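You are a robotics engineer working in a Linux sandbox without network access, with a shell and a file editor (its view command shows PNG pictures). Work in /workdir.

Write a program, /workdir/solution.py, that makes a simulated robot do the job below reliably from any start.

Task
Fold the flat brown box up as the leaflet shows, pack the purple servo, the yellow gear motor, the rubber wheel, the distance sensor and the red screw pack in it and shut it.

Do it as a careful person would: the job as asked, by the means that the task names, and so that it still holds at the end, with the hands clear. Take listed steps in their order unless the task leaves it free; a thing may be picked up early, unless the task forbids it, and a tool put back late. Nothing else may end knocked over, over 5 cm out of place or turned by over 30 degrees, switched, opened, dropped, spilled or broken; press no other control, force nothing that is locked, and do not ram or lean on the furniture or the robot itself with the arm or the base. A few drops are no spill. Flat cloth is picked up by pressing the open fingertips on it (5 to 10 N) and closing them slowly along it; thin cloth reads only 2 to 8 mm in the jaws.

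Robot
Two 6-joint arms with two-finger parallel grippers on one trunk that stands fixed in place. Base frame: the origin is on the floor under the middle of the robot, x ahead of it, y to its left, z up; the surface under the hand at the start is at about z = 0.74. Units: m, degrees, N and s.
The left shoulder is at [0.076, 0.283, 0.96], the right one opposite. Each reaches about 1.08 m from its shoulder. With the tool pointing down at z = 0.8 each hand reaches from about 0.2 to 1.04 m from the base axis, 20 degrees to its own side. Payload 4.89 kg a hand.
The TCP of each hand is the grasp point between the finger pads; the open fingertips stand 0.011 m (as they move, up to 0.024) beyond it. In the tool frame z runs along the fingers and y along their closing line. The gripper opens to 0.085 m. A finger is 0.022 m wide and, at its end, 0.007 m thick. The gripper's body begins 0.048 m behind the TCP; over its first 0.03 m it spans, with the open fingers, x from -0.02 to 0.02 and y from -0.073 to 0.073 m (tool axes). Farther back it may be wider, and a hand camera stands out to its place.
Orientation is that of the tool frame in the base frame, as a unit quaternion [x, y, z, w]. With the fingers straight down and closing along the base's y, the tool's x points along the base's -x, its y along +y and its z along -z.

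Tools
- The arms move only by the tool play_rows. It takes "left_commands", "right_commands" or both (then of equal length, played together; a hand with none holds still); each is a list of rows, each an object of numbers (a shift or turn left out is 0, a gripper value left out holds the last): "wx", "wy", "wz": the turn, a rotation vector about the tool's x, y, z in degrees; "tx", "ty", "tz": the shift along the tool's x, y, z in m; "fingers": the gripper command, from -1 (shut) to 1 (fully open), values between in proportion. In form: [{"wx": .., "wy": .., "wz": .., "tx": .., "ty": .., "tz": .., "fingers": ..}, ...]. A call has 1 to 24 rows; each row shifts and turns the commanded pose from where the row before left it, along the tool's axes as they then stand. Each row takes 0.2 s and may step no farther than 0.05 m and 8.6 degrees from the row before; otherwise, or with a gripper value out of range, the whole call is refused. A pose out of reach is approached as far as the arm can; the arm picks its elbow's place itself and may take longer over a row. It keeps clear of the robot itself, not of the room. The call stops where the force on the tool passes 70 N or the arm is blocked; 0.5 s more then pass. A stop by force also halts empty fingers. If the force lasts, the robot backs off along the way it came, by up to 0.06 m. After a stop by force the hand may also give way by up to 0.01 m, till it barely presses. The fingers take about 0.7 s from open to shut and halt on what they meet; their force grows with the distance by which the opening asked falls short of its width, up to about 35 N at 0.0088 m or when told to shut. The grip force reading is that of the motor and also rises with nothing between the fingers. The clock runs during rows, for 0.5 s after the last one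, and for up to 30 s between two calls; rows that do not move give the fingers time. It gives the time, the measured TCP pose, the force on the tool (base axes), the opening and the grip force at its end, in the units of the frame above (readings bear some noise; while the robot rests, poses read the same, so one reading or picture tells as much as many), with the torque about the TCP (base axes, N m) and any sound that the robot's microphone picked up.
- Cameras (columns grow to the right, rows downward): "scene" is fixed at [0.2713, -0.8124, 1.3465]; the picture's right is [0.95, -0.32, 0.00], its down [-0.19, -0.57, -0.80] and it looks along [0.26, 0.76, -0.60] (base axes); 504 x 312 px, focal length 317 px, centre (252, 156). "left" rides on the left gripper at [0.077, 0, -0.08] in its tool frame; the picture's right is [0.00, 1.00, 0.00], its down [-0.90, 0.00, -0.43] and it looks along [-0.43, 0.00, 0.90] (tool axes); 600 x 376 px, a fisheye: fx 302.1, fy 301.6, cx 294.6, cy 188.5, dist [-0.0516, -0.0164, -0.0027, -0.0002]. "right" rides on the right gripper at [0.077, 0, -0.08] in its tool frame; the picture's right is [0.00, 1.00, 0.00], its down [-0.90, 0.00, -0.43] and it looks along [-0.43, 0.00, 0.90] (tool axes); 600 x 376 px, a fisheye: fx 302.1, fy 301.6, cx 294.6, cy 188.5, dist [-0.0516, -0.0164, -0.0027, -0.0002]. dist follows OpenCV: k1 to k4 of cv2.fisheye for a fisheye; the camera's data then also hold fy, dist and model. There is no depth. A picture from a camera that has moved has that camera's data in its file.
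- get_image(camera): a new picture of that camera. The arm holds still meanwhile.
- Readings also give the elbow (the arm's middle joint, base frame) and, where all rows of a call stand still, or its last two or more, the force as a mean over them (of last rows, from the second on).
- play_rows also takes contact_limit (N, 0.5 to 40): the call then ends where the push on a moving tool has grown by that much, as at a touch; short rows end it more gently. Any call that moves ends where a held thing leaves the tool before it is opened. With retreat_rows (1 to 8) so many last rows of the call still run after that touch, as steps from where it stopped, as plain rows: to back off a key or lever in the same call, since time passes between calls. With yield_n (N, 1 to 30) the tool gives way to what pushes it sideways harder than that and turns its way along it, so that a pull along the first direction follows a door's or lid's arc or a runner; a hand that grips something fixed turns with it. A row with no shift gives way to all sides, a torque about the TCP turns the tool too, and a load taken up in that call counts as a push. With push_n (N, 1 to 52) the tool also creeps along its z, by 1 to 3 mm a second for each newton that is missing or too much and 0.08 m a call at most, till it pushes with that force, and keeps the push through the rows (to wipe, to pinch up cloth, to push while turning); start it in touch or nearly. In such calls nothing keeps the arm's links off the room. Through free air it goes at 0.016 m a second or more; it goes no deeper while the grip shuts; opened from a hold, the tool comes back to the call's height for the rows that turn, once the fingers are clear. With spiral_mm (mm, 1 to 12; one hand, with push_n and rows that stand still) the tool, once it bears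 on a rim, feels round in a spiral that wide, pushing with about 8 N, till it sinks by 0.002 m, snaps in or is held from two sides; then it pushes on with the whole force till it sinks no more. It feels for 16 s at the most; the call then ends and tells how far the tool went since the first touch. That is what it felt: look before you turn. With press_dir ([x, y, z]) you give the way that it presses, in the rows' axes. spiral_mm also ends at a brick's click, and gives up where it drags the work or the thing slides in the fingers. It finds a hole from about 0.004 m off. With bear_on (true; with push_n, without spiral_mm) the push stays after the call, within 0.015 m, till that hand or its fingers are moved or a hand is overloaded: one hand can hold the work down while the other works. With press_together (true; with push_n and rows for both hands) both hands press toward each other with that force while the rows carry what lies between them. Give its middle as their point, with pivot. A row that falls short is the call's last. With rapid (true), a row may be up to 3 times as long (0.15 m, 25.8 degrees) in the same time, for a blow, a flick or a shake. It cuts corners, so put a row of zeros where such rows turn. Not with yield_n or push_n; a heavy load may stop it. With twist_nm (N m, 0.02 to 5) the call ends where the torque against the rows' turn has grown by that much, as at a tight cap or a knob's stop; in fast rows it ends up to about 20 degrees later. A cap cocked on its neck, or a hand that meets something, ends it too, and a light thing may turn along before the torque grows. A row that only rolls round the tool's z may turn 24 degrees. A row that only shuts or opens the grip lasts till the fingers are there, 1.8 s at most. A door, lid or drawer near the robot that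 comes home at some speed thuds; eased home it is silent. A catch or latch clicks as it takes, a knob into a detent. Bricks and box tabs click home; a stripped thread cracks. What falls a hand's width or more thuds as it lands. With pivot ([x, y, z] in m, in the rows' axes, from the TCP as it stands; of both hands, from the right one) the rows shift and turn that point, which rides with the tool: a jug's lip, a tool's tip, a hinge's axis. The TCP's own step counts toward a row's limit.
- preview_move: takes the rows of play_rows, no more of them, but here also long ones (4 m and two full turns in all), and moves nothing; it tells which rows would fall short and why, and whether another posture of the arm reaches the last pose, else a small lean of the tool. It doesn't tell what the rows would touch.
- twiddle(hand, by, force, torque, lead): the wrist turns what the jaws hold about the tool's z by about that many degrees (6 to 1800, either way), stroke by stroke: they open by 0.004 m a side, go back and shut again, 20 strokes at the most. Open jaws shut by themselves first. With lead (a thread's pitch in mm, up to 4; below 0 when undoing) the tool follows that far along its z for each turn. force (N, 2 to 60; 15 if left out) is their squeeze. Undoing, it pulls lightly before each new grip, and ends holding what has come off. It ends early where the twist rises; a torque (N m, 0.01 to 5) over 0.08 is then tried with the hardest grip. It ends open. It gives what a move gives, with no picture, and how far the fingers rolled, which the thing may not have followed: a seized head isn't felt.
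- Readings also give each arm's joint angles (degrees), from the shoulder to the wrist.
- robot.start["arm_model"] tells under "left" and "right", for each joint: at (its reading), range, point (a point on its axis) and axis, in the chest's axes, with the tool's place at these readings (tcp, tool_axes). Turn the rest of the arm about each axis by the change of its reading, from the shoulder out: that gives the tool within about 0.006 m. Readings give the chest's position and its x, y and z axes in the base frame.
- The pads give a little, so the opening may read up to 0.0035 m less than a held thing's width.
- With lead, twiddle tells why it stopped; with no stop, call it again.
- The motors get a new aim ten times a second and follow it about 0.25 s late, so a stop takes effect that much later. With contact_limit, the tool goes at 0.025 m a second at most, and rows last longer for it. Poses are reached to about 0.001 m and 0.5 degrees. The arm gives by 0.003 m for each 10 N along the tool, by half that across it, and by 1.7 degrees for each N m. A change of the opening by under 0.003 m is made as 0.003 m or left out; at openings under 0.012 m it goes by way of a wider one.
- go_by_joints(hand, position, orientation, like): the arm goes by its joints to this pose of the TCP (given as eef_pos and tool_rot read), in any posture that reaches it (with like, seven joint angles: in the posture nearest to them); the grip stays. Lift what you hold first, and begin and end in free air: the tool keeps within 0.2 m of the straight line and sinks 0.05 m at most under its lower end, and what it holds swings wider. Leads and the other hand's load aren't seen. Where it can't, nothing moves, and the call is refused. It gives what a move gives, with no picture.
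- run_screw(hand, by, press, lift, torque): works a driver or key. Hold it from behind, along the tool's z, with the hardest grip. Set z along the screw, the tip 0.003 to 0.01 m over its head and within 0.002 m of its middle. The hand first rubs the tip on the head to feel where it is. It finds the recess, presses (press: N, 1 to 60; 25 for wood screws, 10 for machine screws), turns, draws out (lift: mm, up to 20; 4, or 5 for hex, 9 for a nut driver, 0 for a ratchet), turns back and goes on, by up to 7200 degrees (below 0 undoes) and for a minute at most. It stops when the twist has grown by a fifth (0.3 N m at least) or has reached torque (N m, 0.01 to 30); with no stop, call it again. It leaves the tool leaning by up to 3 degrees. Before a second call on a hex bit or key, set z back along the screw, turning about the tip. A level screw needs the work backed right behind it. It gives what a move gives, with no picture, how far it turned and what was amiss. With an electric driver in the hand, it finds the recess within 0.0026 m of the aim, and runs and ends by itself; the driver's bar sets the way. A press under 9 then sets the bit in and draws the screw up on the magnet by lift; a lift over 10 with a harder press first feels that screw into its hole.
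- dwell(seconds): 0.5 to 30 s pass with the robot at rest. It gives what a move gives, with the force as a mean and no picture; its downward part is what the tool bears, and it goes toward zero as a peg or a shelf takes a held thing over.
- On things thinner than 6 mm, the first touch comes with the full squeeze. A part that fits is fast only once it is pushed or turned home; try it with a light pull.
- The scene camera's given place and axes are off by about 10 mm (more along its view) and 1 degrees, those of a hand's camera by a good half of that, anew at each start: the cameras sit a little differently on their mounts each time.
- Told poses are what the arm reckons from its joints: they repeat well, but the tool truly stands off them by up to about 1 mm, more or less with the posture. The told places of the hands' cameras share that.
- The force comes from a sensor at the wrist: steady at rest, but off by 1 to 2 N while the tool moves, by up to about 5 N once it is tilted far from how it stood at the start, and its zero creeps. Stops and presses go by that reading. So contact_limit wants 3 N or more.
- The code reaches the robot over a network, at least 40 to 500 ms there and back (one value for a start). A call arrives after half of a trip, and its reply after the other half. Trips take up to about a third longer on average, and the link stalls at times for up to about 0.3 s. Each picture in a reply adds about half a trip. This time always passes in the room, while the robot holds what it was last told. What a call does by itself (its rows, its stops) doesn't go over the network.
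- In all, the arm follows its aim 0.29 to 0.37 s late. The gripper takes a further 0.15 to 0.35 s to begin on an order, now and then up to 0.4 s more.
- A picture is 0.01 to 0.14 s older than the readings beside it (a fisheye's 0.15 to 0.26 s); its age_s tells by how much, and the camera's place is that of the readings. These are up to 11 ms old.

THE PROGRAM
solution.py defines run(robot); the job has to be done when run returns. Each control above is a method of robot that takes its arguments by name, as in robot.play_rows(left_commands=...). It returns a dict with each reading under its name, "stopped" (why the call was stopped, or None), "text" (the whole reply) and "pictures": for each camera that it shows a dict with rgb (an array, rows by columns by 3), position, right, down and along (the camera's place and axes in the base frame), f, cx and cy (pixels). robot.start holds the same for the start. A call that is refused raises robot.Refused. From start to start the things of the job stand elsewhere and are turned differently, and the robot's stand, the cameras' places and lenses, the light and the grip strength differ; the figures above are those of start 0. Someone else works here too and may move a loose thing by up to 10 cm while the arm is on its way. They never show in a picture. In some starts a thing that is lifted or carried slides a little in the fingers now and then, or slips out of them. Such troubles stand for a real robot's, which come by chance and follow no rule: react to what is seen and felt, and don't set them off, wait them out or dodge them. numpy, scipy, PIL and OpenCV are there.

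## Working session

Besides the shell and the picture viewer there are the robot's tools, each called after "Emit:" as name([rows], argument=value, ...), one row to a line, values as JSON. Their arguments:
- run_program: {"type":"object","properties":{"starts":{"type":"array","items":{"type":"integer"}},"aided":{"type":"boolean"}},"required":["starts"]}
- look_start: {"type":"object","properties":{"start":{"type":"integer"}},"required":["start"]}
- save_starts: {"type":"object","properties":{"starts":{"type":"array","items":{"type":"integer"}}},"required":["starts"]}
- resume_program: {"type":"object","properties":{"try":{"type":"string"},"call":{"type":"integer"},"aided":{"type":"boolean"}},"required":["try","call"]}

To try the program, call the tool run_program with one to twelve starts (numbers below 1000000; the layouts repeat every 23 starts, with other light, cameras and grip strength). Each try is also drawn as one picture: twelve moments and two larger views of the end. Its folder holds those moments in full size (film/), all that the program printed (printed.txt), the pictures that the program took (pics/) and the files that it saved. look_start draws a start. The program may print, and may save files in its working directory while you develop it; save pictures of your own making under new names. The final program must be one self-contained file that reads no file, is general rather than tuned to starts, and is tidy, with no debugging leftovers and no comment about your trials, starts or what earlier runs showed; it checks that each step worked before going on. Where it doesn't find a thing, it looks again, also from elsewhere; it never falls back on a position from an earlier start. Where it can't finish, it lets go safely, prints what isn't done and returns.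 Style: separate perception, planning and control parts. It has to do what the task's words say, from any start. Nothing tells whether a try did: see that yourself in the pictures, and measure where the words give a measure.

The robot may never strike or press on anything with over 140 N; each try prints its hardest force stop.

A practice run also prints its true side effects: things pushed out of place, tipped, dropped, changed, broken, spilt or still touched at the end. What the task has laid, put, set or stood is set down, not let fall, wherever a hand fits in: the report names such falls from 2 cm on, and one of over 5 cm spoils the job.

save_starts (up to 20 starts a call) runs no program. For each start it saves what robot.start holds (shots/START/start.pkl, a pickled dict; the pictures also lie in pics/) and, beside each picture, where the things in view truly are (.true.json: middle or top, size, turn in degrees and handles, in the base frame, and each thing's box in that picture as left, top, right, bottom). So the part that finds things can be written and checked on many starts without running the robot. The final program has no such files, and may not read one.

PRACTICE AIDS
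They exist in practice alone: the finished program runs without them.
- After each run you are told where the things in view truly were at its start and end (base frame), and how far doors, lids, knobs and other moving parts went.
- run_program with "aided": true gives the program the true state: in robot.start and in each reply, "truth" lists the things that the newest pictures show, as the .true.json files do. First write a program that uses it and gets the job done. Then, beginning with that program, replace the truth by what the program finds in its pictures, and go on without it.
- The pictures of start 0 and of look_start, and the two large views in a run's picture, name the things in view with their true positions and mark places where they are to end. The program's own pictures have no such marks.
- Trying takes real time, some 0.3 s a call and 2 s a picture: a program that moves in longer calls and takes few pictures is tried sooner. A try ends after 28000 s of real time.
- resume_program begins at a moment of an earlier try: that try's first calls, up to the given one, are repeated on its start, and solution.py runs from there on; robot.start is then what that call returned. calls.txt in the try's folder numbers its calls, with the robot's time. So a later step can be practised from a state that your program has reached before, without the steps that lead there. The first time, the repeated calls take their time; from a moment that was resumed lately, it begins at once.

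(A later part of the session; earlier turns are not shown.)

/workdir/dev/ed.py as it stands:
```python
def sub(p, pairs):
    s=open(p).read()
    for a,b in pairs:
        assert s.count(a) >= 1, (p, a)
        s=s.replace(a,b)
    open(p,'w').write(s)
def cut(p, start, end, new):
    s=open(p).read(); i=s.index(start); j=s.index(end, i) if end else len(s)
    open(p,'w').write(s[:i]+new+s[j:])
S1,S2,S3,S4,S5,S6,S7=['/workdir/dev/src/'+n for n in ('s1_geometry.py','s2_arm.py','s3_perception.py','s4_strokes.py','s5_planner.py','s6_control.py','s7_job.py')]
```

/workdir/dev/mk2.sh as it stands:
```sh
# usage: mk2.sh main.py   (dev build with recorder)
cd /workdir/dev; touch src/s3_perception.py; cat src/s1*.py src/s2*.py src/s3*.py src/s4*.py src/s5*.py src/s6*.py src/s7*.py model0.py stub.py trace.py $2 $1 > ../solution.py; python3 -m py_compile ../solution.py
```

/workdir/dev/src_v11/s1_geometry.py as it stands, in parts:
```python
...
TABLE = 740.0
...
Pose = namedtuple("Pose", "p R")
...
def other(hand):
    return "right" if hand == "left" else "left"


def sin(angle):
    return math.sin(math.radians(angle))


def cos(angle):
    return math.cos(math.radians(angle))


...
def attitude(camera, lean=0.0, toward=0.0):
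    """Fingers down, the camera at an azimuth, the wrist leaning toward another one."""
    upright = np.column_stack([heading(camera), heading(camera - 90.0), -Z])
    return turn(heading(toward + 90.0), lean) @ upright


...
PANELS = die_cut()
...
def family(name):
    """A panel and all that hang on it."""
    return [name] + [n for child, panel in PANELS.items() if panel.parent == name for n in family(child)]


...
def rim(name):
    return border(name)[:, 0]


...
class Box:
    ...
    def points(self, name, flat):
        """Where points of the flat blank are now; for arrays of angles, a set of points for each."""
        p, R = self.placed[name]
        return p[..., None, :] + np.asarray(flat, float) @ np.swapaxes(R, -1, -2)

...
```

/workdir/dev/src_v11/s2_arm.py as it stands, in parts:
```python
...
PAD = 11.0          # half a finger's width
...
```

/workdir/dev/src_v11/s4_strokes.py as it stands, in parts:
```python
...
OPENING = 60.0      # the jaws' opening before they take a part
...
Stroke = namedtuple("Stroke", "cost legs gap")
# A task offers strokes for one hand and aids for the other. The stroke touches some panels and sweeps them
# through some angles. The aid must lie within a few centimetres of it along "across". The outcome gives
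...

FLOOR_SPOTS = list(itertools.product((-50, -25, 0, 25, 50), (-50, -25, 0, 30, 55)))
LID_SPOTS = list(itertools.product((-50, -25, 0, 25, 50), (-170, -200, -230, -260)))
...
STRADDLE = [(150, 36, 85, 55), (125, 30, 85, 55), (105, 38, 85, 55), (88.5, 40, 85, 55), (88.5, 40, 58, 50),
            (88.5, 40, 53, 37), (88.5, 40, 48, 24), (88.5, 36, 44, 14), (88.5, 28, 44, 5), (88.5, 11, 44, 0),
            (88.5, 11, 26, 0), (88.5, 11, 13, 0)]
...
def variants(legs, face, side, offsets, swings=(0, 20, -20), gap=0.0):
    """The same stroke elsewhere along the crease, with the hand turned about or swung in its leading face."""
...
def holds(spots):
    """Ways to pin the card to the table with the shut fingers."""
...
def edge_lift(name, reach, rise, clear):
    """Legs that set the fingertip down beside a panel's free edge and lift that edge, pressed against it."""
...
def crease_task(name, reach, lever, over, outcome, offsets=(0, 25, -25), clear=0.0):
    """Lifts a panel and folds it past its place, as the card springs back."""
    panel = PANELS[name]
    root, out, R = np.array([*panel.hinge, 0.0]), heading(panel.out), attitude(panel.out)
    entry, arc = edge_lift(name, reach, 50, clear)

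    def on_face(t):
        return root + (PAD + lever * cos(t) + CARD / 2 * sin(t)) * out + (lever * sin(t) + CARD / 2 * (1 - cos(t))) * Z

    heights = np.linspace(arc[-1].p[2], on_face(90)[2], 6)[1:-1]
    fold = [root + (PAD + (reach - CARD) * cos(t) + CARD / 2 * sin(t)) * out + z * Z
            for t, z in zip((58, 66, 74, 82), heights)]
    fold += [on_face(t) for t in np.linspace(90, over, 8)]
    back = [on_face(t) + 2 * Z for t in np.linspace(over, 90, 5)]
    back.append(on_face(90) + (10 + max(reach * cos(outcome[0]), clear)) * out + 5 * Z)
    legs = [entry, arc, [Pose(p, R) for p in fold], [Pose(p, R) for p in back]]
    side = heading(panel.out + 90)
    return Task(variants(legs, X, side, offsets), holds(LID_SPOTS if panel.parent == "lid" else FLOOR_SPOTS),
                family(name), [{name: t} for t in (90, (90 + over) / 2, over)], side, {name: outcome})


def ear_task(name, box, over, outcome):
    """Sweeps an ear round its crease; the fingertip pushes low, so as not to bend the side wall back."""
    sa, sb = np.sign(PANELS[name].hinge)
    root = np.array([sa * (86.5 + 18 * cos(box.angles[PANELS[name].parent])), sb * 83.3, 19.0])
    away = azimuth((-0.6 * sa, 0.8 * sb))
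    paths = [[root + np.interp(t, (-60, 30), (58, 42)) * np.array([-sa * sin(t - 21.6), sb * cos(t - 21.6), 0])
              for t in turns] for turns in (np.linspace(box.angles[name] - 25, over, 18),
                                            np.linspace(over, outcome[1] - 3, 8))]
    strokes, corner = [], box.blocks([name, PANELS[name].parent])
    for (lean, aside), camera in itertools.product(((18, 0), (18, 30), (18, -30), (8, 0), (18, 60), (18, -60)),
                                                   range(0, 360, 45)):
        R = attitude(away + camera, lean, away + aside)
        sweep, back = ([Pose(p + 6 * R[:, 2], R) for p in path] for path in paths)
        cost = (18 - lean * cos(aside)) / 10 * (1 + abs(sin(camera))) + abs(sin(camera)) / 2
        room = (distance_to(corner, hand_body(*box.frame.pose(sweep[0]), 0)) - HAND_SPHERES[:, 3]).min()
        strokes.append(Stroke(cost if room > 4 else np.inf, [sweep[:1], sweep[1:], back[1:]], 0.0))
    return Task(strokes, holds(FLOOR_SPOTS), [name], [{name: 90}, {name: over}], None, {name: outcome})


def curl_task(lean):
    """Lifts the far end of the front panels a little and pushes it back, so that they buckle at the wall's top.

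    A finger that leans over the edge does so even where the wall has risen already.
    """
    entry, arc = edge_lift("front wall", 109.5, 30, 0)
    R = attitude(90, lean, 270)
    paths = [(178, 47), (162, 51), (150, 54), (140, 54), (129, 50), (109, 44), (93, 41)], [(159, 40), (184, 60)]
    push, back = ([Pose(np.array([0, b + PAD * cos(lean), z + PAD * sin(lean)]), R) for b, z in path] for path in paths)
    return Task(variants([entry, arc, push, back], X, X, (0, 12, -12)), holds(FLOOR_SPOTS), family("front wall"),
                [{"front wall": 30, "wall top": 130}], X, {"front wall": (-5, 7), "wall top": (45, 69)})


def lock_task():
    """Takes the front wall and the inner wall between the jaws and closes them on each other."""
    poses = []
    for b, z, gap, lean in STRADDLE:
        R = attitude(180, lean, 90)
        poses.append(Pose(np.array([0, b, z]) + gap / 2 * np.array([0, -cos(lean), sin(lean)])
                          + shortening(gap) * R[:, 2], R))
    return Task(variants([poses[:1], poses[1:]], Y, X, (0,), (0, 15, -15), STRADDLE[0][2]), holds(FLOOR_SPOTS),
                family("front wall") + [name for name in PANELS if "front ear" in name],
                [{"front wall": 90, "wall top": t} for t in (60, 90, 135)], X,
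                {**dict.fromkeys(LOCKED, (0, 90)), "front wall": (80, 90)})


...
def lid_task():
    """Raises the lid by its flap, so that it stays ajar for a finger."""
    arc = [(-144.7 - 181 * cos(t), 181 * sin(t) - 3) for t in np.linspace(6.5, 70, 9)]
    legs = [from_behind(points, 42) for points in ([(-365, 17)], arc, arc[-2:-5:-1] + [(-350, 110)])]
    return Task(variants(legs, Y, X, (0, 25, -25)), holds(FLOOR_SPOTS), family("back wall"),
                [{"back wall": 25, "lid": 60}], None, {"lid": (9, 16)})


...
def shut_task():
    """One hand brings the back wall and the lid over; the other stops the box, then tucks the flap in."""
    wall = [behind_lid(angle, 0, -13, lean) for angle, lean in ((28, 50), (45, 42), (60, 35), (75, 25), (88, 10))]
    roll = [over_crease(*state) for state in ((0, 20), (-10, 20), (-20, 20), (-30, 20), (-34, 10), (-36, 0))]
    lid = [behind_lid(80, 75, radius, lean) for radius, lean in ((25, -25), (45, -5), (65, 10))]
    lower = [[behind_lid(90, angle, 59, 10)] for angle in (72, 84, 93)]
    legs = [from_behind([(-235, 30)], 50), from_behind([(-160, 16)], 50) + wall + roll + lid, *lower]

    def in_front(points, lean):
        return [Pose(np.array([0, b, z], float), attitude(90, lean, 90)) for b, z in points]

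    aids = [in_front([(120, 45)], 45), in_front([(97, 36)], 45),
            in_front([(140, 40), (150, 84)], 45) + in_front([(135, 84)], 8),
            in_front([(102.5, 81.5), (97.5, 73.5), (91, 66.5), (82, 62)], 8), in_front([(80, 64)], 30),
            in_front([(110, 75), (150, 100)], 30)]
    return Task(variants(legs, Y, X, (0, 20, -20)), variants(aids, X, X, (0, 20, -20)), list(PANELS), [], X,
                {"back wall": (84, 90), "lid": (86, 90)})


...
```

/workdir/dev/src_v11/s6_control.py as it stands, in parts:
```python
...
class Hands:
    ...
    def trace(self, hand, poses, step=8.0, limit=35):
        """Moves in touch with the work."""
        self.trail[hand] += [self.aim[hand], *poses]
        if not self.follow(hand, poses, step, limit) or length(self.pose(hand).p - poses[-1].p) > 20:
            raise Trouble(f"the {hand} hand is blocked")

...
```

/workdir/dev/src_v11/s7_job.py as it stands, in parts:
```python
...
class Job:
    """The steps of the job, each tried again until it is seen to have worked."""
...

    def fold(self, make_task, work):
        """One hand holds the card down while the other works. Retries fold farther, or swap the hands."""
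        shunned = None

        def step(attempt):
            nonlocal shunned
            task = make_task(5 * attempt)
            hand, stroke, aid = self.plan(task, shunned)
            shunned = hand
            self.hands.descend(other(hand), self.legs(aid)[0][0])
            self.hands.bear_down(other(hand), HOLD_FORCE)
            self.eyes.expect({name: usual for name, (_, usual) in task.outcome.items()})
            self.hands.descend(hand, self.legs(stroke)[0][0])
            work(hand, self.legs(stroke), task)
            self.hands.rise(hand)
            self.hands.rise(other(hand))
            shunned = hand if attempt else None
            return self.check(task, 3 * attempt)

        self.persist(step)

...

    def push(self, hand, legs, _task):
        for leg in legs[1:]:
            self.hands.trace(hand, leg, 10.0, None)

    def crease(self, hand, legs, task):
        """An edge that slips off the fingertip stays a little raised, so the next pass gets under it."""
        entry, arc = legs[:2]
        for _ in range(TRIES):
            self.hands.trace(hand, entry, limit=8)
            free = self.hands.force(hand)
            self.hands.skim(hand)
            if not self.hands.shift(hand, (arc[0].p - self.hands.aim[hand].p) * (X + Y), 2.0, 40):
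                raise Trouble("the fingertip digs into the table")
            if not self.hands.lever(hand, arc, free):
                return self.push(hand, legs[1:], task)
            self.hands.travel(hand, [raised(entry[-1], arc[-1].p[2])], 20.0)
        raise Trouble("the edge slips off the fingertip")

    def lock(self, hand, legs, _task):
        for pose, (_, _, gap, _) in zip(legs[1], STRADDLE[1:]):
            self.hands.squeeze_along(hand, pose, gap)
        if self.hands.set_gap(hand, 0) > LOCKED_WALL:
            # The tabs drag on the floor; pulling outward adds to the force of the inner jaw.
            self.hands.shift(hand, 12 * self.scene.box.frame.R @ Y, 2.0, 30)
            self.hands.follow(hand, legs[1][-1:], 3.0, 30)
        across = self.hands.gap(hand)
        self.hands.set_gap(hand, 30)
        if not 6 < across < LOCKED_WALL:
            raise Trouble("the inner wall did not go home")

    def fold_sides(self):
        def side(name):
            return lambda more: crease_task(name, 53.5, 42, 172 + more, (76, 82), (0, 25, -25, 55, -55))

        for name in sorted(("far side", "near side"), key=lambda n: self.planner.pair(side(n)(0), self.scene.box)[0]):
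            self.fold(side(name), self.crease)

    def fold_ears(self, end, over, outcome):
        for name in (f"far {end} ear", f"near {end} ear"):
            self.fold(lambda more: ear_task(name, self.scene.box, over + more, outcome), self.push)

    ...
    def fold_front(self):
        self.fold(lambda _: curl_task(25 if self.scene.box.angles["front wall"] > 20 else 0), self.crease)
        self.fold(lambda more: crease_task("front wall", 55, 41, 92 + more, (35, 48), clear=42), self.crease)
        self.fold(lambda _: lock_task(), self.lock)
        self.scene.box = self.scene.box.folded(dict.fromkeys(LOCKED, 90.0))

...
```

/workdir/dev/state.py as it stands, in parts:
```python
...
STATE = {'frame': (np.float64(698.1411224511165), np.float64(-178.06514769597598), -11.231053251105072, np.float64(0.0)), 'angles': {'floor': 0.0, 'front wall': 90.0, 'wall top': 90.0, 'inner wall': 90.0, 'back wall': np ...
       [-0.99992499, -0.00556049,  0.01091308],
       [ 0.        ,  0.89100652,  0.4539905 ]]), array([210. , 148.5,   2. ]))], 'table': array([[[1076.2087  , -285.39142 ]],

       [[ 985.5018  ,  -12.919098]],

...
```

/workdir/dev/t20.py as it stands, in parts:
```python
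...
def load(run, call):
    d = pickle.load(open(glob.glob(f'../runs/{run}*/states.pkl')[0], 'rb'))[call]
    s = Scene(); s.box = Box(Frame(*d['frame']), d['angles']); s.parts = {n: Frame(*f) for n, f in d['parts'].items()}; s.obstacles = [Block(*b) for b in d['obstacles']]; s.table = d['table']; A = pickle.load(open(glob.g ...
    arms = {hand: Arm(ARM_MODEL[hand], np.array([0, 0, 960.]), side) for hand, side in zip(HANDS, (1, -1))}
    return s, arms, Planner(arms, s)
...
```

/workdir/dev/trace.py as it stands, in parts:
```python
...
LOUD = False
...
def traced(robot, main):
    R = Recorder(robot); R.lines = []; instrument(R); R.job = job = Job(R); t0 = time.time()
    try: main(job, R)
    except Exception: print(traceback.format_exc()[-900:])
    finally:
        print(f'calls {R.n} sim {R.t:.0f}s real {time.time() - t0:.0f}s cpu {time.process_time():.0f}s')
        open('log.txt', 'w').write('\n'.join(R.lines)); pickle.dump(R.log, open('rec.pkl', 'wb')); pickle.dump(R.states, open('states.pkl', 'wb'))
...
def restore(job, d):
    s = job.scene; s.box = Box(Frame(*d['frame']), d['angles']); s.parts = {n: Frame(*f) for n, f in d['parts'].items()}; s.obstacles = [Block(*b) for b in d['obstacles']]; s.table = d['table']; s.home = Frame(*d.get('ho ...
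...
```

```bash
cd /workdir/dev; ./lg 078 155 324 110 | grep -v '^$' | head -150; grep -n 'plan' /workdir/runs/078*/log.txt | tail -8
```

```text
  155 r 6r -70.5,-119.5,130.1 F 1,-0,-0 g0.0 
  156 l 4r -2.9,4.5,10.9 F -0,2,-1 g0.0 
  157 l 6r -1.7,3.7,130.4 F 0,3,-1 g0.0 
#160 box moved 3 e-0.2,-0.2,-0.1
#160 290s nbe=55/54 e-0.2,-0.2,-0.1
  161 l 13r -12.1,214.0,130.6 F 0,-1,-0 g0.0 
  162 r 6r -0.6,30.0,129.4 F 1,0,-0 g0.0 
#165 box moved 1 e-0.4,-0.7,-0.0
  166 r 4r 0.1,30.3,62.0 F 0,0,-0 g0.0 
  167 r 7r 0.1,30.4,14.3 F 1,0,-0 g0.0 
  168 r 10rP 0.1,30.4,6.8 F -10,-0,46 g0.0 
  169 r 4rP 0.0,30.4,6.8 F 2,3,44 g0.0 
  170 l 4r -12.6,214.8,61.9 F -0,-1,0 g0.0 
  171 l 8r -12.7,214.8,8.9 F 0,-0,1 g0.0 
  172 l 2r -12.8,214.5,4.4 F -1,-0,0 g0.0 
  173 l 14r -12.7,215.0,1.1 F 1,-1,5 g0.0 
  174 l 2r -12.7,215.0,1.1 F 1,-0,5 g0.0 
  175 l 8r -13.1,208.6,1.3 F 1,22,9 g0.0 
  176 l 7r -12.2,192.3,50.8 F -1,-0,0 g0.0 
#176 slip
  177 l 3r -12.6,215.0,51.2 F 0,-1,0 g0.0 
  178 l 8r -11.8,213.5,5.1 F 0,-0,1 g0.0 
  179 l 14r -12.0,213.9,0.9 F 1,-1,5 g0.0 
  180 l 8r -13.2,208.0,1.1 F -1,24,11 g0.0 
  181 l 7r -13.1,192.8,51.8 F -1,6,2 g0.0 
  182 l 14r -12.5,103.9,44.0 F 0,-0,0 g0.0 
  183 l 12r -12.8,194.7,63.0 F -0,-1,1 g0.0 
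  184 l 4r -13.0,195.0,130.7 F -0,-1,0 g0.0 
  185 r 4r -4.6,31.0,14.8 F 1,-0,-0 g0.0 
  186 r 6r -5.3,30.8,130.3 F 1,0,-1 g0.0 
#189 box moved 3 e-0.7,-1.2,-0.1
#189 344s BAD fw=6/0 wt=10/20 iw=0/2 e-0.7,-1.2,-0.1
  190 l 5r -11.0,213.9,130.1 F -0,-0,-1 g0.0 
  191 r 9r 0.2,0.2,130.5 F 1,1,-0 g0.0 
#194 box moved 0 e-0.7,-1.3,-0.1
  195 r 4r -0.0,0.3,61.7 F 1,1,0 g0.0 
  196 r 7r 0.1,0.2,13.7 F 1,1,0 g0.0 
  197 r 10rP 0.3,0.1,6.8 F -3,-0,44 g0.0 
  198 r 3rP 0.2,0.1,6.8 F 2,3,45 g0.0 
  199 l 4r -12.6,214.0,61.7 F -0,1,0 g0.0 
  200 l 8r -12.7,214.1,6.4 F -0,1,0 g0.0 
  201 l 2r -12.6,214.1,1.8 F -0,1,0 g0.0 
  202 l 9r -12.5,213.7,-0.3 F 0,1,4 g0.0 
  203 l 8r -12.3,205.7,-0.6 F -1,19,8 g0.0 
  204 l 7r -12.4,189.7,49.2 F 0,2,-0 g0.0 
#204 slip
  205 l 3r -13.0,213.8,49.1 F -0,0,-1 g0.0 
  206 l 8r -11.7,214.1,2.5 F -0,1,0 g0.0 
  207 l 9r -11.5,213.9,-0.2 F -1,1,3 g0.0 
  208 l 8r -11.8,203.8,-0.1 F -1,12,4 g0.0 
  209 l 7r -12.0,186.7,49.8 F 0,2,-1 g0.0 
#209 slip
  210 l 3r -11.6,214.2,49.0 F 1,0,0 g0.0 
  211 l 8r -11.6,214.5,3.0 F -0,1,0 g0.0 
  212 l 9r -11.9,214.5,-0.4 F 0,1,2 g0.0 
  213 l 3r -11.9,214.6,-0.4 F -1,3,5 g0.0 
  214 l 8r -11.7,204.1,-0.5 F -0,14,6 g0.0 
  215 l 7r -12.3,188.1,49.9 F -0,2,-1 g0.0 
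#215 slip
  216 l 3r -11.8,214.7,49.3 F 0,0,-0 g0.0 
  217 l 8r -11.9,213.5,2.9 F -0,1,0 g0.0 
  218 l 9r -11.6,213.9,-0.4 F 1,1,1 g0.0 
  219 l 3r -11.8,214.0,-0.4 F 1,0,2 g0.0 
  220 l 8r -12.2,204.1,-0.4 F 0,14,7 g0.0 
  221 l 7r -12.0,187.9,50.1 F 1,2,0 g0.0 
#221 slip
  222 l 3r -12.4,214.9,50.1 F 0,0,-0 g0.0 
#222 TROUBLE the edge slips off the fingertip
  223 l 5r -12.9,214.4,130.3 F -0,1,-1 g0.0 
  224 r 14r 1.2,1.6,132.1 F 1,1,-0 g0.0 
  226 l 13r 3.0,306.5,329.2 F -0,0,-0 g0.0 
  227 r 11r -102.4,-283.7,329.9 F 0,1,0 g0.0 
  230 l 6r 125.1,203.7,330.2 F 0,1,-0 g0.0 
  231 r 6r 58.8,-171.5,328.3 F -0,-0,0 g0.0 
#233 box moved 2 e-0.9,-1.8,-0.0
  234 r 20r -11.9,213.8,130.3 F 0,1,0 g0.0 
  235 l 24r 29.3,38.3,140.7 F 1,3,-2 g0.0 
  236 l 2r 25.3,29.8,131.2 F 1,2,-2 g0.0 
#239 box moved 1 e-0.9,-1.3,-0.1
  240 l 4r 24.2,30.1,61.4 F -0,2,-1 g0.0 
  241 l 7r 24.4,30.1,13.5 F 0,2,-2 g0.0 
  242 l 10rP 24.6,30.0,6.2 F -10,11,46 g0.0 
  243 l 4rP 24.6,30.1,6.1 F 1,-0,43 g0.0 
  244 r 4r -12.4,213.6,61.8 F 1,1,1 g0.0 
  245 r 8r -12.2,214.3,9.3 F 1,1,1 g0.0 
  246 r 2r -12.7,214.0,4.5 F 0,2,0 g0.0 
  247 r 14r -12.4,214.1,1.4 F 1,-1,7 g0.0 
  248 r 3r -12.4,214.1,1.4 F 2,0,4 g0.0 
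  249 r 8r -13.0,203.7,2.4 F 1,12,4 g0.0 
  250 r 7r -12.8,186.6,51.6 F 1,3,-0 g0.0 
#250 slip
  251 r 3r -12.6,214.2,52.0 F 1,2,0 g0.0 
  252 r 8r -12.6,214.6,5.5 F 1,1,-0 g0.0 
  253 r 14r -13.1,214.6,1.2 F 2,1,5 g0.0 
  254 r 3r -13.2,214.6,1.2 F 2,1,5 g0.0 
  255 r 8r -13.0,203.9,1.6 F 3,10,4 g0.0 
  256 r 7r -13.2,186.2,52.0 F 1,3,-0 g0.0 
#256 slip
  257 r 3r -12.8,214.9,51.7 F 1,1,-0 g0.0 
  258 r 8r -12.6,213.6,5.1 F 1,1,0 g0.0 
  259 r 14r -12.4,213.7,1.5 F 1,-0,5 g0.0 
  260 r 8r -13.0,203.7,2.2 F 1,12,5 g0.0 
  261 r 7r -13.0,186.6,52.5 F 1,2,-1 g0.0 
#261 slip
  262 r 3r -12.9,214.1,52.1 F 1,1,0 g0.0 
  263 r 8r -11.9,214.0,5.0 F 1,1,0 g0.0 
  264 r 14r -11.9,214.1,1.6 F 2,0,4 g0.0 
  265 r 8r -12.2,203.8,2.2 F 0,10,4 g0.0 
  266 r 7r -12.5,186.1,52.4 F 1,3,-1 g0.0 
#266 slip
  267 r 3r -12.4,214.0,52.3 F 1,1,0 g0.0 
#267 TROUBLE the edge slips off the fingertip
  268 r 5r -12.3,214.3,130.2 F 1,1,-0 g0.0 
  269 l 14r 22.8,31.0,130.2 F 0,2,-2 g0.0 
  271 l 24r 12.3,196.7,339.4 F 0,1,-1 g0.0 
  272 l 14r 3.8,307.2,329.8 F -0,1,-0 g0.0 
  273 r 15r -101.8,-283.7,328.7 F 0,0,0 g0.0 
  276 l 6r 127.3,202.8,329.5 F -0,2,-1 g0.0 
  277 r 6r 59.4,-169.7,329.4 F 0,1,0 g0.0 
#279 box moved 3 e-0.9,-1.8,0.0
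  280 l 15r -13.3,214.0,131.1 F 0,1,-1 g0.0 
  281 r 15r 1.4,-0.5,129.1 F 1,0,0 g0.0 
#284 box moved 1 e-0.4,-1.2,0.0
  285 r 4r 0.9,-0.5,62.0 F 1,0,0 g0.0 
  286 r 7r 0.8,-0.4,14.1 F 1,0,1 g0.0 
  287 r 10rP 1.5,-0.5,6.8 F -8,-0,45 g0.0 
  288 r 4rP 1.5,-0.5,6.8 F 2,4,45 g0.0 
  289 l 4r -11.2,213.9,61.8 F 0,1,-0 g0.0 
  290 l 8r -12.0,213.1,7.1 F -1,1,-0 g0.0 
  291 l 2r -11.8,213.1,2.3 F 1,1,-0 g0.0 
  292 l 9r -11.6,213.6,-0.4 F -1,2,2 g0.0 
  293 l 8r -11.5,203.6,0.3 F -1,15,5 g0.0 
  294 l 7r -11.9,187.3,49.2 F -0,2,-1 g0.0 
#294 slip
  295 l 3r -11.8,213.1,49.4 F -0,0,-1 g0.0 
  296 l 8r -11.8,214.0,2.4 F -0,1,-0 g0.0 
  297 l 9r -11.6,214.4,-0.5 F -1,2,2 g0.0 
  298 l 8r -11.8,203.9,-0.5 F -1,12,6 g0.0 
  299 l 7r -11.8,187.3,49.3 F -1,2,-1 g0.0 
#299 slip
  300 l 3r -11.6,214.7,48.8 F 0,1,-0 g0.0 
  301 l 8r -12.3,214.3,2.7 F -0,1,-0 g0.0 
  302 l 9r -12.3,213.8,-0.4 F -1,3,2 g0.0 
  303 l 8r -11.9,203.4,0.0 F 2,12,4 g0.0 
  304 l 7r -12.1,186.7,50.0 F -0,2,-0 g0.0 
#304 slip
  305 l 3r -12.0,214.4,49.7 F 0,0,0 g0.0 
  306 l 8r -12.4,213.7,1.9 F -0,1,-0 g0.0 
  307 l 9r -12.6,213.3,-0.4 F 1,0,2 g0.0 
  308 l 2r -12.6,213.3,-0.4 F -1,2,6 g0.0 
72: plan ffe l at 147,91,13 z0.2,-0.2,-1.0 aid 0,0 z0.0,0.4,-0.9
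89: plan nfe l at -147,88,13 z-0.2,-0.2,-1.0 aid 0,-25 z-0.3,0.3,-0.9
106: plan fbe r at 147,-91,13 z0.2,0.2,-1.0 aid 0,-25 z-0.0,-0.4,-0.9
123: plan nbe r at -147,-88,13 z-0.2,0.2,-1.0 aid 0,0 z-0.3,-0.3,-0.9
140: plan wt l at -12,214,9 z0.3,0.0,-0.9 aid 0,30 z0.0,0.4,-0.9
168: plan wt l at -12,214,7 z0.0,0.0,-1.0 aid 0,0 z0.3,0.3,-0.9
213: plan wt r at -12,214,9 z0.3,0.0,-0.9 aid 25,30 z-0.4,0.0,-0.9
258: plan wt l at -12,214,7 z0.0,0.0,-1.0 aid 0,0 z0.0,0.4,-0.9
```

```bash
cd /workdir/dev; cat st.py; cat m_x.py; cat ed.py; for d in ../runs/07[0-4]*; do [ -f $d/log.txt ] && (echo -n "$(basename $d) "; grep -E 'plan wt' $d/log.txt | cut -c1-40 | tr '\n' ' '; grep -m1 -E '^#.*fw=.*wt=' $d/log.txt | cut -c1-50); done
```

```text
import sys, pickle, numpy as np
# usage: st.py RUN CALL  -> state.py
np.set_printoptions(threshold=10**6, precision=8)
S = pickle.load(open(f'/workdir/runs/{sys.argv[1]}/states.pkl', 'rb')); n = max(k for k in S if k <= int(sys.argv[2])); print('state', n, sorted(S))
open('state.py', 'w').write('from numpy import array, float32\nSTATE = ' + repr(S[n]) + '\n')
def main(job, R):
    global LOUD; LOUD = True
    restore(job, STATE)
    def force(name, to):
        F = job.scene.parts[name]; shift = job.scene.box.frame.point([*to, 0]) - F.origin; shift[2] = 0
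        c, hand, stroke = job.planner.single(slides(name, F.R.T @ shift), F, job.scene.box.blocks(), False, name)
        print(name, f0(job.scene.box.frame.local(F.origin)), round(F.angle), 'want', to, 'cost', round(float(c), 1))
        if c < np.inf: job.slide(name, hand, stroke)
        F = job.scene.parts[name]; print(' now', f0(job.scene.box.frame.local(F.origin)), job.planner.transfer(name, F, job.scene.box)[0])
    def twice(name, *tos):
        for to in tos: force(name, to)
    job.pack('purple servo'); force('purple servo', (10, -60)); job.pack('purple servo')
    job.pack('yellow gear motor'); job.pack('rubber wheel')
    twice('distance sensor', (150, 40), (112, 20)); job.pack('distance sensor')
    force('distance sensor', (-62, 35)); job.pack('distance sensor')
    twice('red screw pack', (0, 200), (0, 122)); job.pack('red screw pack')
    job.shut(); job.go(PARK)
def run(robot): traced(robot, main)
def sub(p, pairs):
    s=open(p).read()
    for a,b in pairs:
        assert s.count(a) >= 1, (p, a)
        s=s.replace(a,b)
    open(p,'w').write(s)
def cut(p, start, end, new):
    s=open(p).read(); i=s.index(start); j=s.index(end, i) if end else len(s)
    open(p,'w').write(s[:i]+new+s[j:])
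S1,S2,S3,S4,S5,S6,S7=['/workdir/dev/src/'+n for n in ('s1_geometry.py','s2_arm.py','s3_perception.py','s4_strokes.py','s5_planner.py','s6_control.py','s7_job.py')]
070_start240 071_start240 073_start171 074_start303  plan wt l at 0,214,7 z0.0,0.0,-1.0 aid  #195 434s fw=0/0 wt=70/66 iw=0/3 e0.9,0.4,0.0
074_start312  plan wt l at 0,214,7 z0.0,0.0,-1.0 aid  #193 386s fw=0/0 wt=69/66 iw=0/2 e-0.7,0.1,0.5
074_start313  plan wt l at -12,214,7 z0.0,0.0,-1.0 ai #182 365s fw=0/0 wt=70/67 iw=0/3 e0.5,-1.0,-0.1
074_start314  plan wt l at 0,214,7 z0.0,0.0,-1.0 aid  #183 366s fw=1/0 wt=67/64 iw=0/5 e-0.7,-0.4,-0.0
074_start315  plan wt l at 0,214,7 z0.0,0.0,-1.0 aid  #202 404s fw=0/0 wt=70/66 iw=0/4 e0.9,-0.6,0.1
074_start316  plan wt l at 0,214,7 z0.0,0.0,-1.0 aid  #178 350s fw=0/0 wt=70/65 iw=0/5 e0.8,0.1,0.0
074_start317  plan wt l at 0,214,7 z0.0,0.0,-1.0 aid  #185 419s fw=0/0 wt=70/67 iw=0/3 e-2.1,-0.2,-0.0
074_start318  plan wt l at 0,214,7 z0.0,0.0,-1.0 aid  #199 397s fw=0/0 wt=71/65 iw=0/5 e0.8,0.5,0.1
074_start319  plan wt l at 0,214,7 z0.0,0.0,-1.0 aid  #183 407s fw=0/0 wt=71/66 iw=0/3 e0.1,0.3,0.3
074_start320  plan wt l at 0,214,7 z0.0,0.0,-1.0 aid  #182 405s fw=0/0 wt=71/66 iw=0/5 e0.8,-0.5,-0.0
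074_start321  plan wt l at 0,214,7 z0.0,0.0,-1.0 aid  #185 359s fw=0/0 wt=70/66 iw=0/2 e-1.0,-0.0,-0.0
074_start322  plan wt l at 0,214,7 z0.0,0.0,-1.0 aid  #183 353s fw=0/0 wt=70/66 iw=0/4 e-0.5,-1.5,-0.0
```

```bash
cd /workdir/dev; cat > /tmp/e.py <<'EOF'
import sys; sys.path.insert(0,'/workdir/dev')
from ed import *
cut(S4, '# A task offers strokes', 'FLOOR_SPOTS', '''# A task offers strokes for one hand, to be made with some kind of motion, and aids for the other. The stroke
# touches some panels and sweeps them through some angles. The aid must lie within a few centimetres of it along
# "across". The outcome gives the least and the usual angle that each crease keeps.
Task = namedtuple("Task", "motion strokes aids touched sweep across outcome")

''')
sub(S4, [
('return Task(variants(legs, X, side, offsets), holds(', 'return Task("pry", variants(legs, X, side, offsets), holds('),
('return Task(strokes, holds(FLOOR_SPOTS), [name]', 'return Task("push", strokes, holds(FLOOR_SPOTS), [name]'),
('''    return Task(variants([poses[:1], poses[1:]], Y, X, (0,), (0, 15, -15), STRADDLE[0][2]), holds(FLOOR_SPOTS),
                family("front wall") + [name''', '''    return Task("lock", variants([poses[:1], poses[1:]], Y, X, (0,), (0, 15, -15), STRADDLE[0][2]), holds(FLOOR_SPOTS),
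                family("front wall") + [name'''),
('return Task(variants(legs, Y, X, (0, 25, -25)), holds', 'return Task("push", variants(legs, Y, X, (0, 25, -25)), holds'),
('''    return Task(variants(legs, Y, X, (0, 20, -20)), variants(aids, X, X, (0, 20, -20)), list(PANELS), [], X,
''', '''    return Task("push", variants(legs, Y, X, (0, 20, -20)), variants(aids, X, X, (0, 20, -20)), list(PANELS), [], X,
'''),
])
cut(S4, 'def curl_task', 'def lock_task', '''def curl_task(box):
    """Lifts the far end of the front panels a little and pushes it back, so that they buckle at the wall's top.

    A finger that leans over the edge does so even where the wall has risen already. Where the edge alone has
    risen, the wall's top is kinked and gives way at once; the edge then swings round it on a lower arc.
    """
    lean = 25 if box.angles["front wall"] > 20 else 0
    kinked = not lean and box.points("inner wall", rim("inner wall"))[:, 2].max() > TABLE + 13

    def path(*points):
        R = attitude(90, lean, 270)
        return [Pose(np.array([0, b + PAD * cos(lean), z + PAD * sin(lean)]), R) for b, z in points]

    if kinked:
        legs = [path((204, 6)), path((192, 6), (188, 18), (182, 29), (174, 39), (162, 46), (150, 50), (140, 52))]
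    else:
        legs = [*edge_lift("front wall", 109.5, 30, 0), path((178, 47), (162, 51), (150, 54), (140, 54))]
    legs[-1] += path((129, 50), (109, 44), (93, 41))
    return Task("push" if kinked else "pry", variants([*legs, path((159, 40), (184, 60))], X, X, (0, 12, -12)),
                holds(FLOOR_SPOTS), family("front wall"), [{"front wall": 30, "wall top": 130}], X,
                {"front wall": (-5, 7), "wall top": (45, 69)})


''')
sub(S7, [
('def fold(self, make_task, work):', 'def fold(self, make_task):'),
('            work(hand, self.legs(stroke), task)\n', '            {"pry": self.pry, "push": self.push, "lock": self.lock}[task.motion](hand, self.legs(stroke))\n'),
('def push(self, hand, legs, _task):', 'def push(self, hand, legs):'),
('def crease(self, hand, legs, task):', 'def pry(self, hand, legs):'),
('return self.push(hand, legs[1:], task)', 'return self.push(hand, legs[1:])'),
('def lock(self, hand, legs, _task):', 'def lock(self, hand, legs):'),
('curl_task(25 if self.scene.box.angles["front wall"] > 20 else 0)', 'curl_task(self.scene.box)'),
(', self.crease)', ')'), (', self.push)', ')'), (', self.lock)', ')'),
])
EOF
python3 /tmp/e.py; grep -n 'self.fold(' src/s7_job.py; awk 'length>120{print FILENAME":"FNR}' src/*.py; grep -n -A12 'def expect' src/s3_perception.py; sed -n '/^class Eyes/,$p' src/s3_perception.py
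python3 st.py 078_start336 189
cat > m_x.py <<'EOF'
def main(job, R):
    global LOUD; LOUD = True
    restore(job, STATE)
    job.fold_front()
def run(robot): traced(robot, main)
EOF
sh mk2.sh m_x.py state.py
```

```text
195:            self.fold(side(name))
199:            self.fold(lambda more: ear_task(name, self.scene.box, over + more, outcome))
206:        self.fold(lambda _: curl_task(self.scene.box))
207:        self.fold(lambda more: crease_task("front wall", 55, 41, 92 + more, (35, 48), clear=42))
208:        self.fold(lambda _: lock_task())
216:            self.fold(lambda more: crease_task(name, 43.5, 33, 176 + more, (84, 91), offsets))
217:        self.fold(lambda more: crease_task("flap", 45.3, 34, 102 + more, (40, 51)))
218:        self.fold(lambda _: lid_task())
219:        self.fold(lambda _: back_wall_task())
439:    def expect(self, angles):
440-        """Names the creases that are to be read at the next look, with their likely angles."""
441-        self.expected = angles
442-
443-    def find_box(self, views):
444-        """Tells how far the box is from where it was."""
445-        before = self.scene.box
446-        box, self.rig, _ = track_box(before, views, self.rig, self.expected)
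447-        self.scene.move_box(box)
448-        self.expected = {}
449-        for view in views:
450-            view.mount(self.rig.mounts)
451-        return before.frame.apart(self.scene.box.frame, 200)
class Eyes:
    """Takes pictures and keeps the scene up to date with them."""

    def __init__(self, robot, arms, hands, scene):
        self.robot, self.arms, self.hands, self.scene = robot, arms, hands, scene
        self.rig = TOLD_RIG
        self.expected = {}

    def views(self, cameras):
        centres = np.array([self.arms[hand].body(*self.hands.pose(hand), self.hands.gap(hand))[0] for hand in HANDS])
        views = []
        for camera in cameras:
            own = np.array([[hand == camera] for hand in HANDS])
            shown, radii = ~own | BEFORE_OWN_CAMERA, RADIUS + np.where(own, 2, 10)
            picture = self.robot.get_image(camera=camera)["pictures"][camera]
            views.append(View(picture, camera, self.rig, centres[shown], radii[shown]))
        return views

    def find_all(self, views):
        """Looks for the flat blank, the leaflet and the parts; tells whether all were found."""
        fit = search_blank(views)
        if fit.matched < 150:
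            return False
        self.calibrate(views, fit.box)
        self.scene.obstacles = search_leaflet(views, fit.box.frame.moved(200, 0, 0))
        return self.find_parts(views) == set(PARTS) and bool(self.scene.obstacles)

    def calibrate(self, views, blank):
        """Learns from the flat blank how the cameras sit."""
        self.scene.box, self.rig, _ = fit_box(blank, views, TOLD_RIG, WIDE_FIT, 50)

    def expect(self, angles):
        """Names the creases that are to be read at the next look, with their likely angles."""
        self.expected = angles

    def find_box(self, views):
        """Tells how far the box is from where it was."""
        before = self.scene.box
        box, self.rig, _ = track_box(before, views, self.rig, self.expected)
        self.scene.move_box(box)
        self.expected = {}
        for view in views:
            view.mount(self.rig.mounts)
        return before.frame.apart(self.scene.box.frame, 200)

    def watch_box(self):
        return self.find_box(self.views(CAMERAS))

    def find_parts(self, views):
        """Tells which parts have a known place; those in the box keep theirs while its walls hide them."""
        for name in PARTS:
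            frame = search_part(name, views, self.scene.box)
            if frame:
                self.scene.parts[name] = frame
            elif not self.scene.is_packed(name):
                self.scene.parts.pop(name, None)
        return set(self.scene.parts)

    def watch_part(self, name, hand, like):
        """Tells whether a hand's camera sees the part; of turns that look alike, the one nearest a frame's counts."""
        self.scene.parts.pop(name, None)
        frame, period = search_part(name, self.views([hand]), self.scene.box), PARTS[name].period
        if frame:
            self.scene.parts[name] = frame.moved(0, 0, period * round((like.angle - frame.angle) / period))
        return frame is not None


state 189 [35, 60, 84, 103, 122, 141, 160, 189]
```

Emit:
resume_program(try="078_start336", call=189, aided=true)

```text
start 336: the program ran to its end; ended at 465 s after 73 calls; force stops 0; side effects: none; picture: runs/079_start336/film.png
truly, at the start (base frame, m): flat brown box middle [0.484, -0.104, 0.741], turned -171.0 degrees; purple servo middle [0.376, 0.144, 0.75], turned -121.0 degrees; flat brown box inside top [0.484, -0.106, 0.743], turned -171.0 degrees; yellow gear motor middle [0.446, 0.158, 0.749], turned -82.0 degrees; rubber wheel middle [0.663, 0.051, 0.749], turned 17.0 degrees; distance sensor middle [0.721, -0.106, 0.749], turned -45.0 degrees; red screw pack middle [0.563, 0.155, 0.749], turned 103.0 degrees; flat brown box left back ear middle [0.613, -0.197, 0.741], turned to 0.0 degrees (shut 90.0, open 0.0); flat brown box back wall middle [0.502, -0.216, 0.741], turned to -0.0 degrees (shut 90.0, open 0.0); flat brown box left lid wing middle [0.621, -0.309, 0.741], turned to 0.0 degrees (shut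 90.0, open 0.0); flat brown box left side middle [0.596, -0.086, 0.741], turned to -0.0 degrees (shut 90.0, open 0.0); flat brown box lid middle [0.519, -0.322, 0.741], turned to 0.0 degrees (shut 90.0, open 0.0); box leaflet middle [0.797, -0.369, 0.873], turned -87.0 degrees; flat brown box right back ear middle [0.39, -0.233, 0.741], turned to 0.0 degrees (shut 90.0, open 0.0); flat brown box right lid wing middle [0.418, -0.342, 0.741], turned to 0.0 degrees (shut 90.0, open 0.0); flat brown box lid flap middle [0.536, -0.424, 0.741], turned to 0.0 degrees (shut 90.0, open 0.0)
truly, at the end (base frame, m): flat brown box middle [0.469, -0.102, 0.741], turned -170.0 degrees; purple servo middle [0.376, 0.144, 0.75], turned -121.0 degrees; flat brown box inside top [0.469, -0.103, 0.743], turned -170.0 degrees; yellow gear motor middle [0.446, 0.158, 0.749], turned -82.0 degrees; rubber wheel middle [0.663, 0.051, 0.749], turned 17.0 degrees; distance sensor middle [0.721, -0.106, 0.749], turned -45.0 degrees; red screw pack middle [0.563, 0.155, 0.749], turned 103.0 degrees; flat brown box wall top middle [0.454, -0.02, 0.795], turned to 80.7 degrees (shut 90.0, open 0.0); flat brown box inner wall middle [0.455, -0.023, 0.769], turned to 98.5 degrees (shut 90.0, open 0.0); flat brown box front wall middle [0.453, -0.016, 0.768], turned to 89.5 degrees (shut 90.0, open 0.0); flat brown box right front ear middle [0.397, -0.03, 0.769], turned to 89.6 degrees (shut 90.0, open 0.0); flat brown box right back ear middle [0.425, -0.212, 0.769], turned to 54.3 degrees (shut 90.0, open 0.0); flat brown box left back ear middle [0.549, -0.189, 0.769], turned to 53.6 degrees (shut 90.0, open 0.0); flat brown box right side middle [0.383, -0.117, 0.768], turned to 88.7 degrees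 (shut 90.0, open 0.0); flat brown box back wall middle [0.489, -0.213, 0.742], turned to 0.1 degrees (shut 90.0, open 0.0); flat brown box left side middle [0.555, -0.086, 0.768], turned to 88.7 degrees (shut 90.0, open 0.0)
truly, parts that move: flat brown box left back ear turns from 90 (shut) to 0 (open) degrees: 0 at the start, -39.6 to 107.2 on the way, 53.6 at the end; flat brown box back wall turns from 90 (shut) to 0 (open) degrees: -0 at the start, -0 to 0.4 on the way, 0.1 at the end; flat brown box left lid wing turns from 90 (shut) to 0 (open) degrees: 0 at the start, 0 to 0 on the way, 0 at the end; flat brown box left side turns from 90 (shut) to 0 (open) degrees: -0 at the start, -0 to 151.2 on the way, 88.7 at the end; flat brown box lid turns from 90 (shut) to 0 (open) degrees: 0 at the start, -0.2 to 0 on the way, -0.2 at the end; flat brown box right back ear turns from 90 (shut) to 0 (open) degrees: 0 at the start, -74.1 to 108.8 on the way, 54.3 at the end; flat brown box right lid wing turns from 90 (shut) to 0 (open) degrees: 0 at the start, 0 to 0 on the way, 0 at the end; flat brown box lid flap turns from 90 (shut) to 0 (open) degrees: 0 at the start, 0 to 0 on the way, 0 at the end
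#19 376s fw=0/1 wt=72/65 iw=0/4 e-0.7,-0.6,-0.1
#42 417s fw=46/47 e-0.3,-0.9,0.0
#73 465s fw=92/90 wt=87/81 iw=87/98 e-1.8,-0.0,0.2
calls 73 sim 465s real 120s cpu 7s
```

```bash
cd /workdir/dev; cat > m_stress.py <<'EOF'
import random
SEED = [0]
_variants = variants
def variants(legs, face, side, offsets, swings=(0, 20, -20), gap=0.0):
    out = _variants(legs, face, side, offsets, swings, gap)
    if gap == OPENING: return out
    r = random.Random(SEED[0] + len(out) + int(abs(legs[0][0].p).sum() / 20))
    return [s._replace(cost=r.uniform(0, 2)) for s in out]
def main(job, R):
    SEED[0] = int(R.start['pictures']['scene']['rgb'].astype(np.int64).sum() % 100003); rng = random.Random(SEED[0]); done = set(); count = [0]
    push, persist = Job.push, Job.persist
    def new_persist(self, step): count[0] += 1; return persist(self, step)
    def new_push(self, hand, legs):
        if count[0] not in done:
            done.add(count[0])
            if rng.random() < 0.45:
                way = legs[1]; k = rng.randint(1, len(way) - 1); R.note(f'#{R.n} cut {R.label} {k}/{len(way)}', False)
                self.hands.trace(hand, way[:k], 10.0, None); self.hands.trace(hand, way[:k][::-1] + [legs[0][-1]], 10.0, None); R.cut = True
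                return
        push(self, hand, legs)
    Job.push, Job.persist = new_push, new_persist
    note = R.note
    def quiet(text, loud=True):
        if 'BAD' in text and getattr(R, 'cut', False): loud = False
        if text.startswith('#') and '=' in text: R.cut = False
        note(text, loud and '@' not in text)
    R.note = quiet
    job.run()
def run(robot): traced(robot, main)
EOF
sh mk2.sh m_stress.py; python3 - <<'EOF'
import pickle; s=pickle.load(open('/workdir/shots/0/start.pkl','rb')); print(s['pictures'].keys())
EOF
```

```text
dict_keys(['scene', 'right', 'left'])
```

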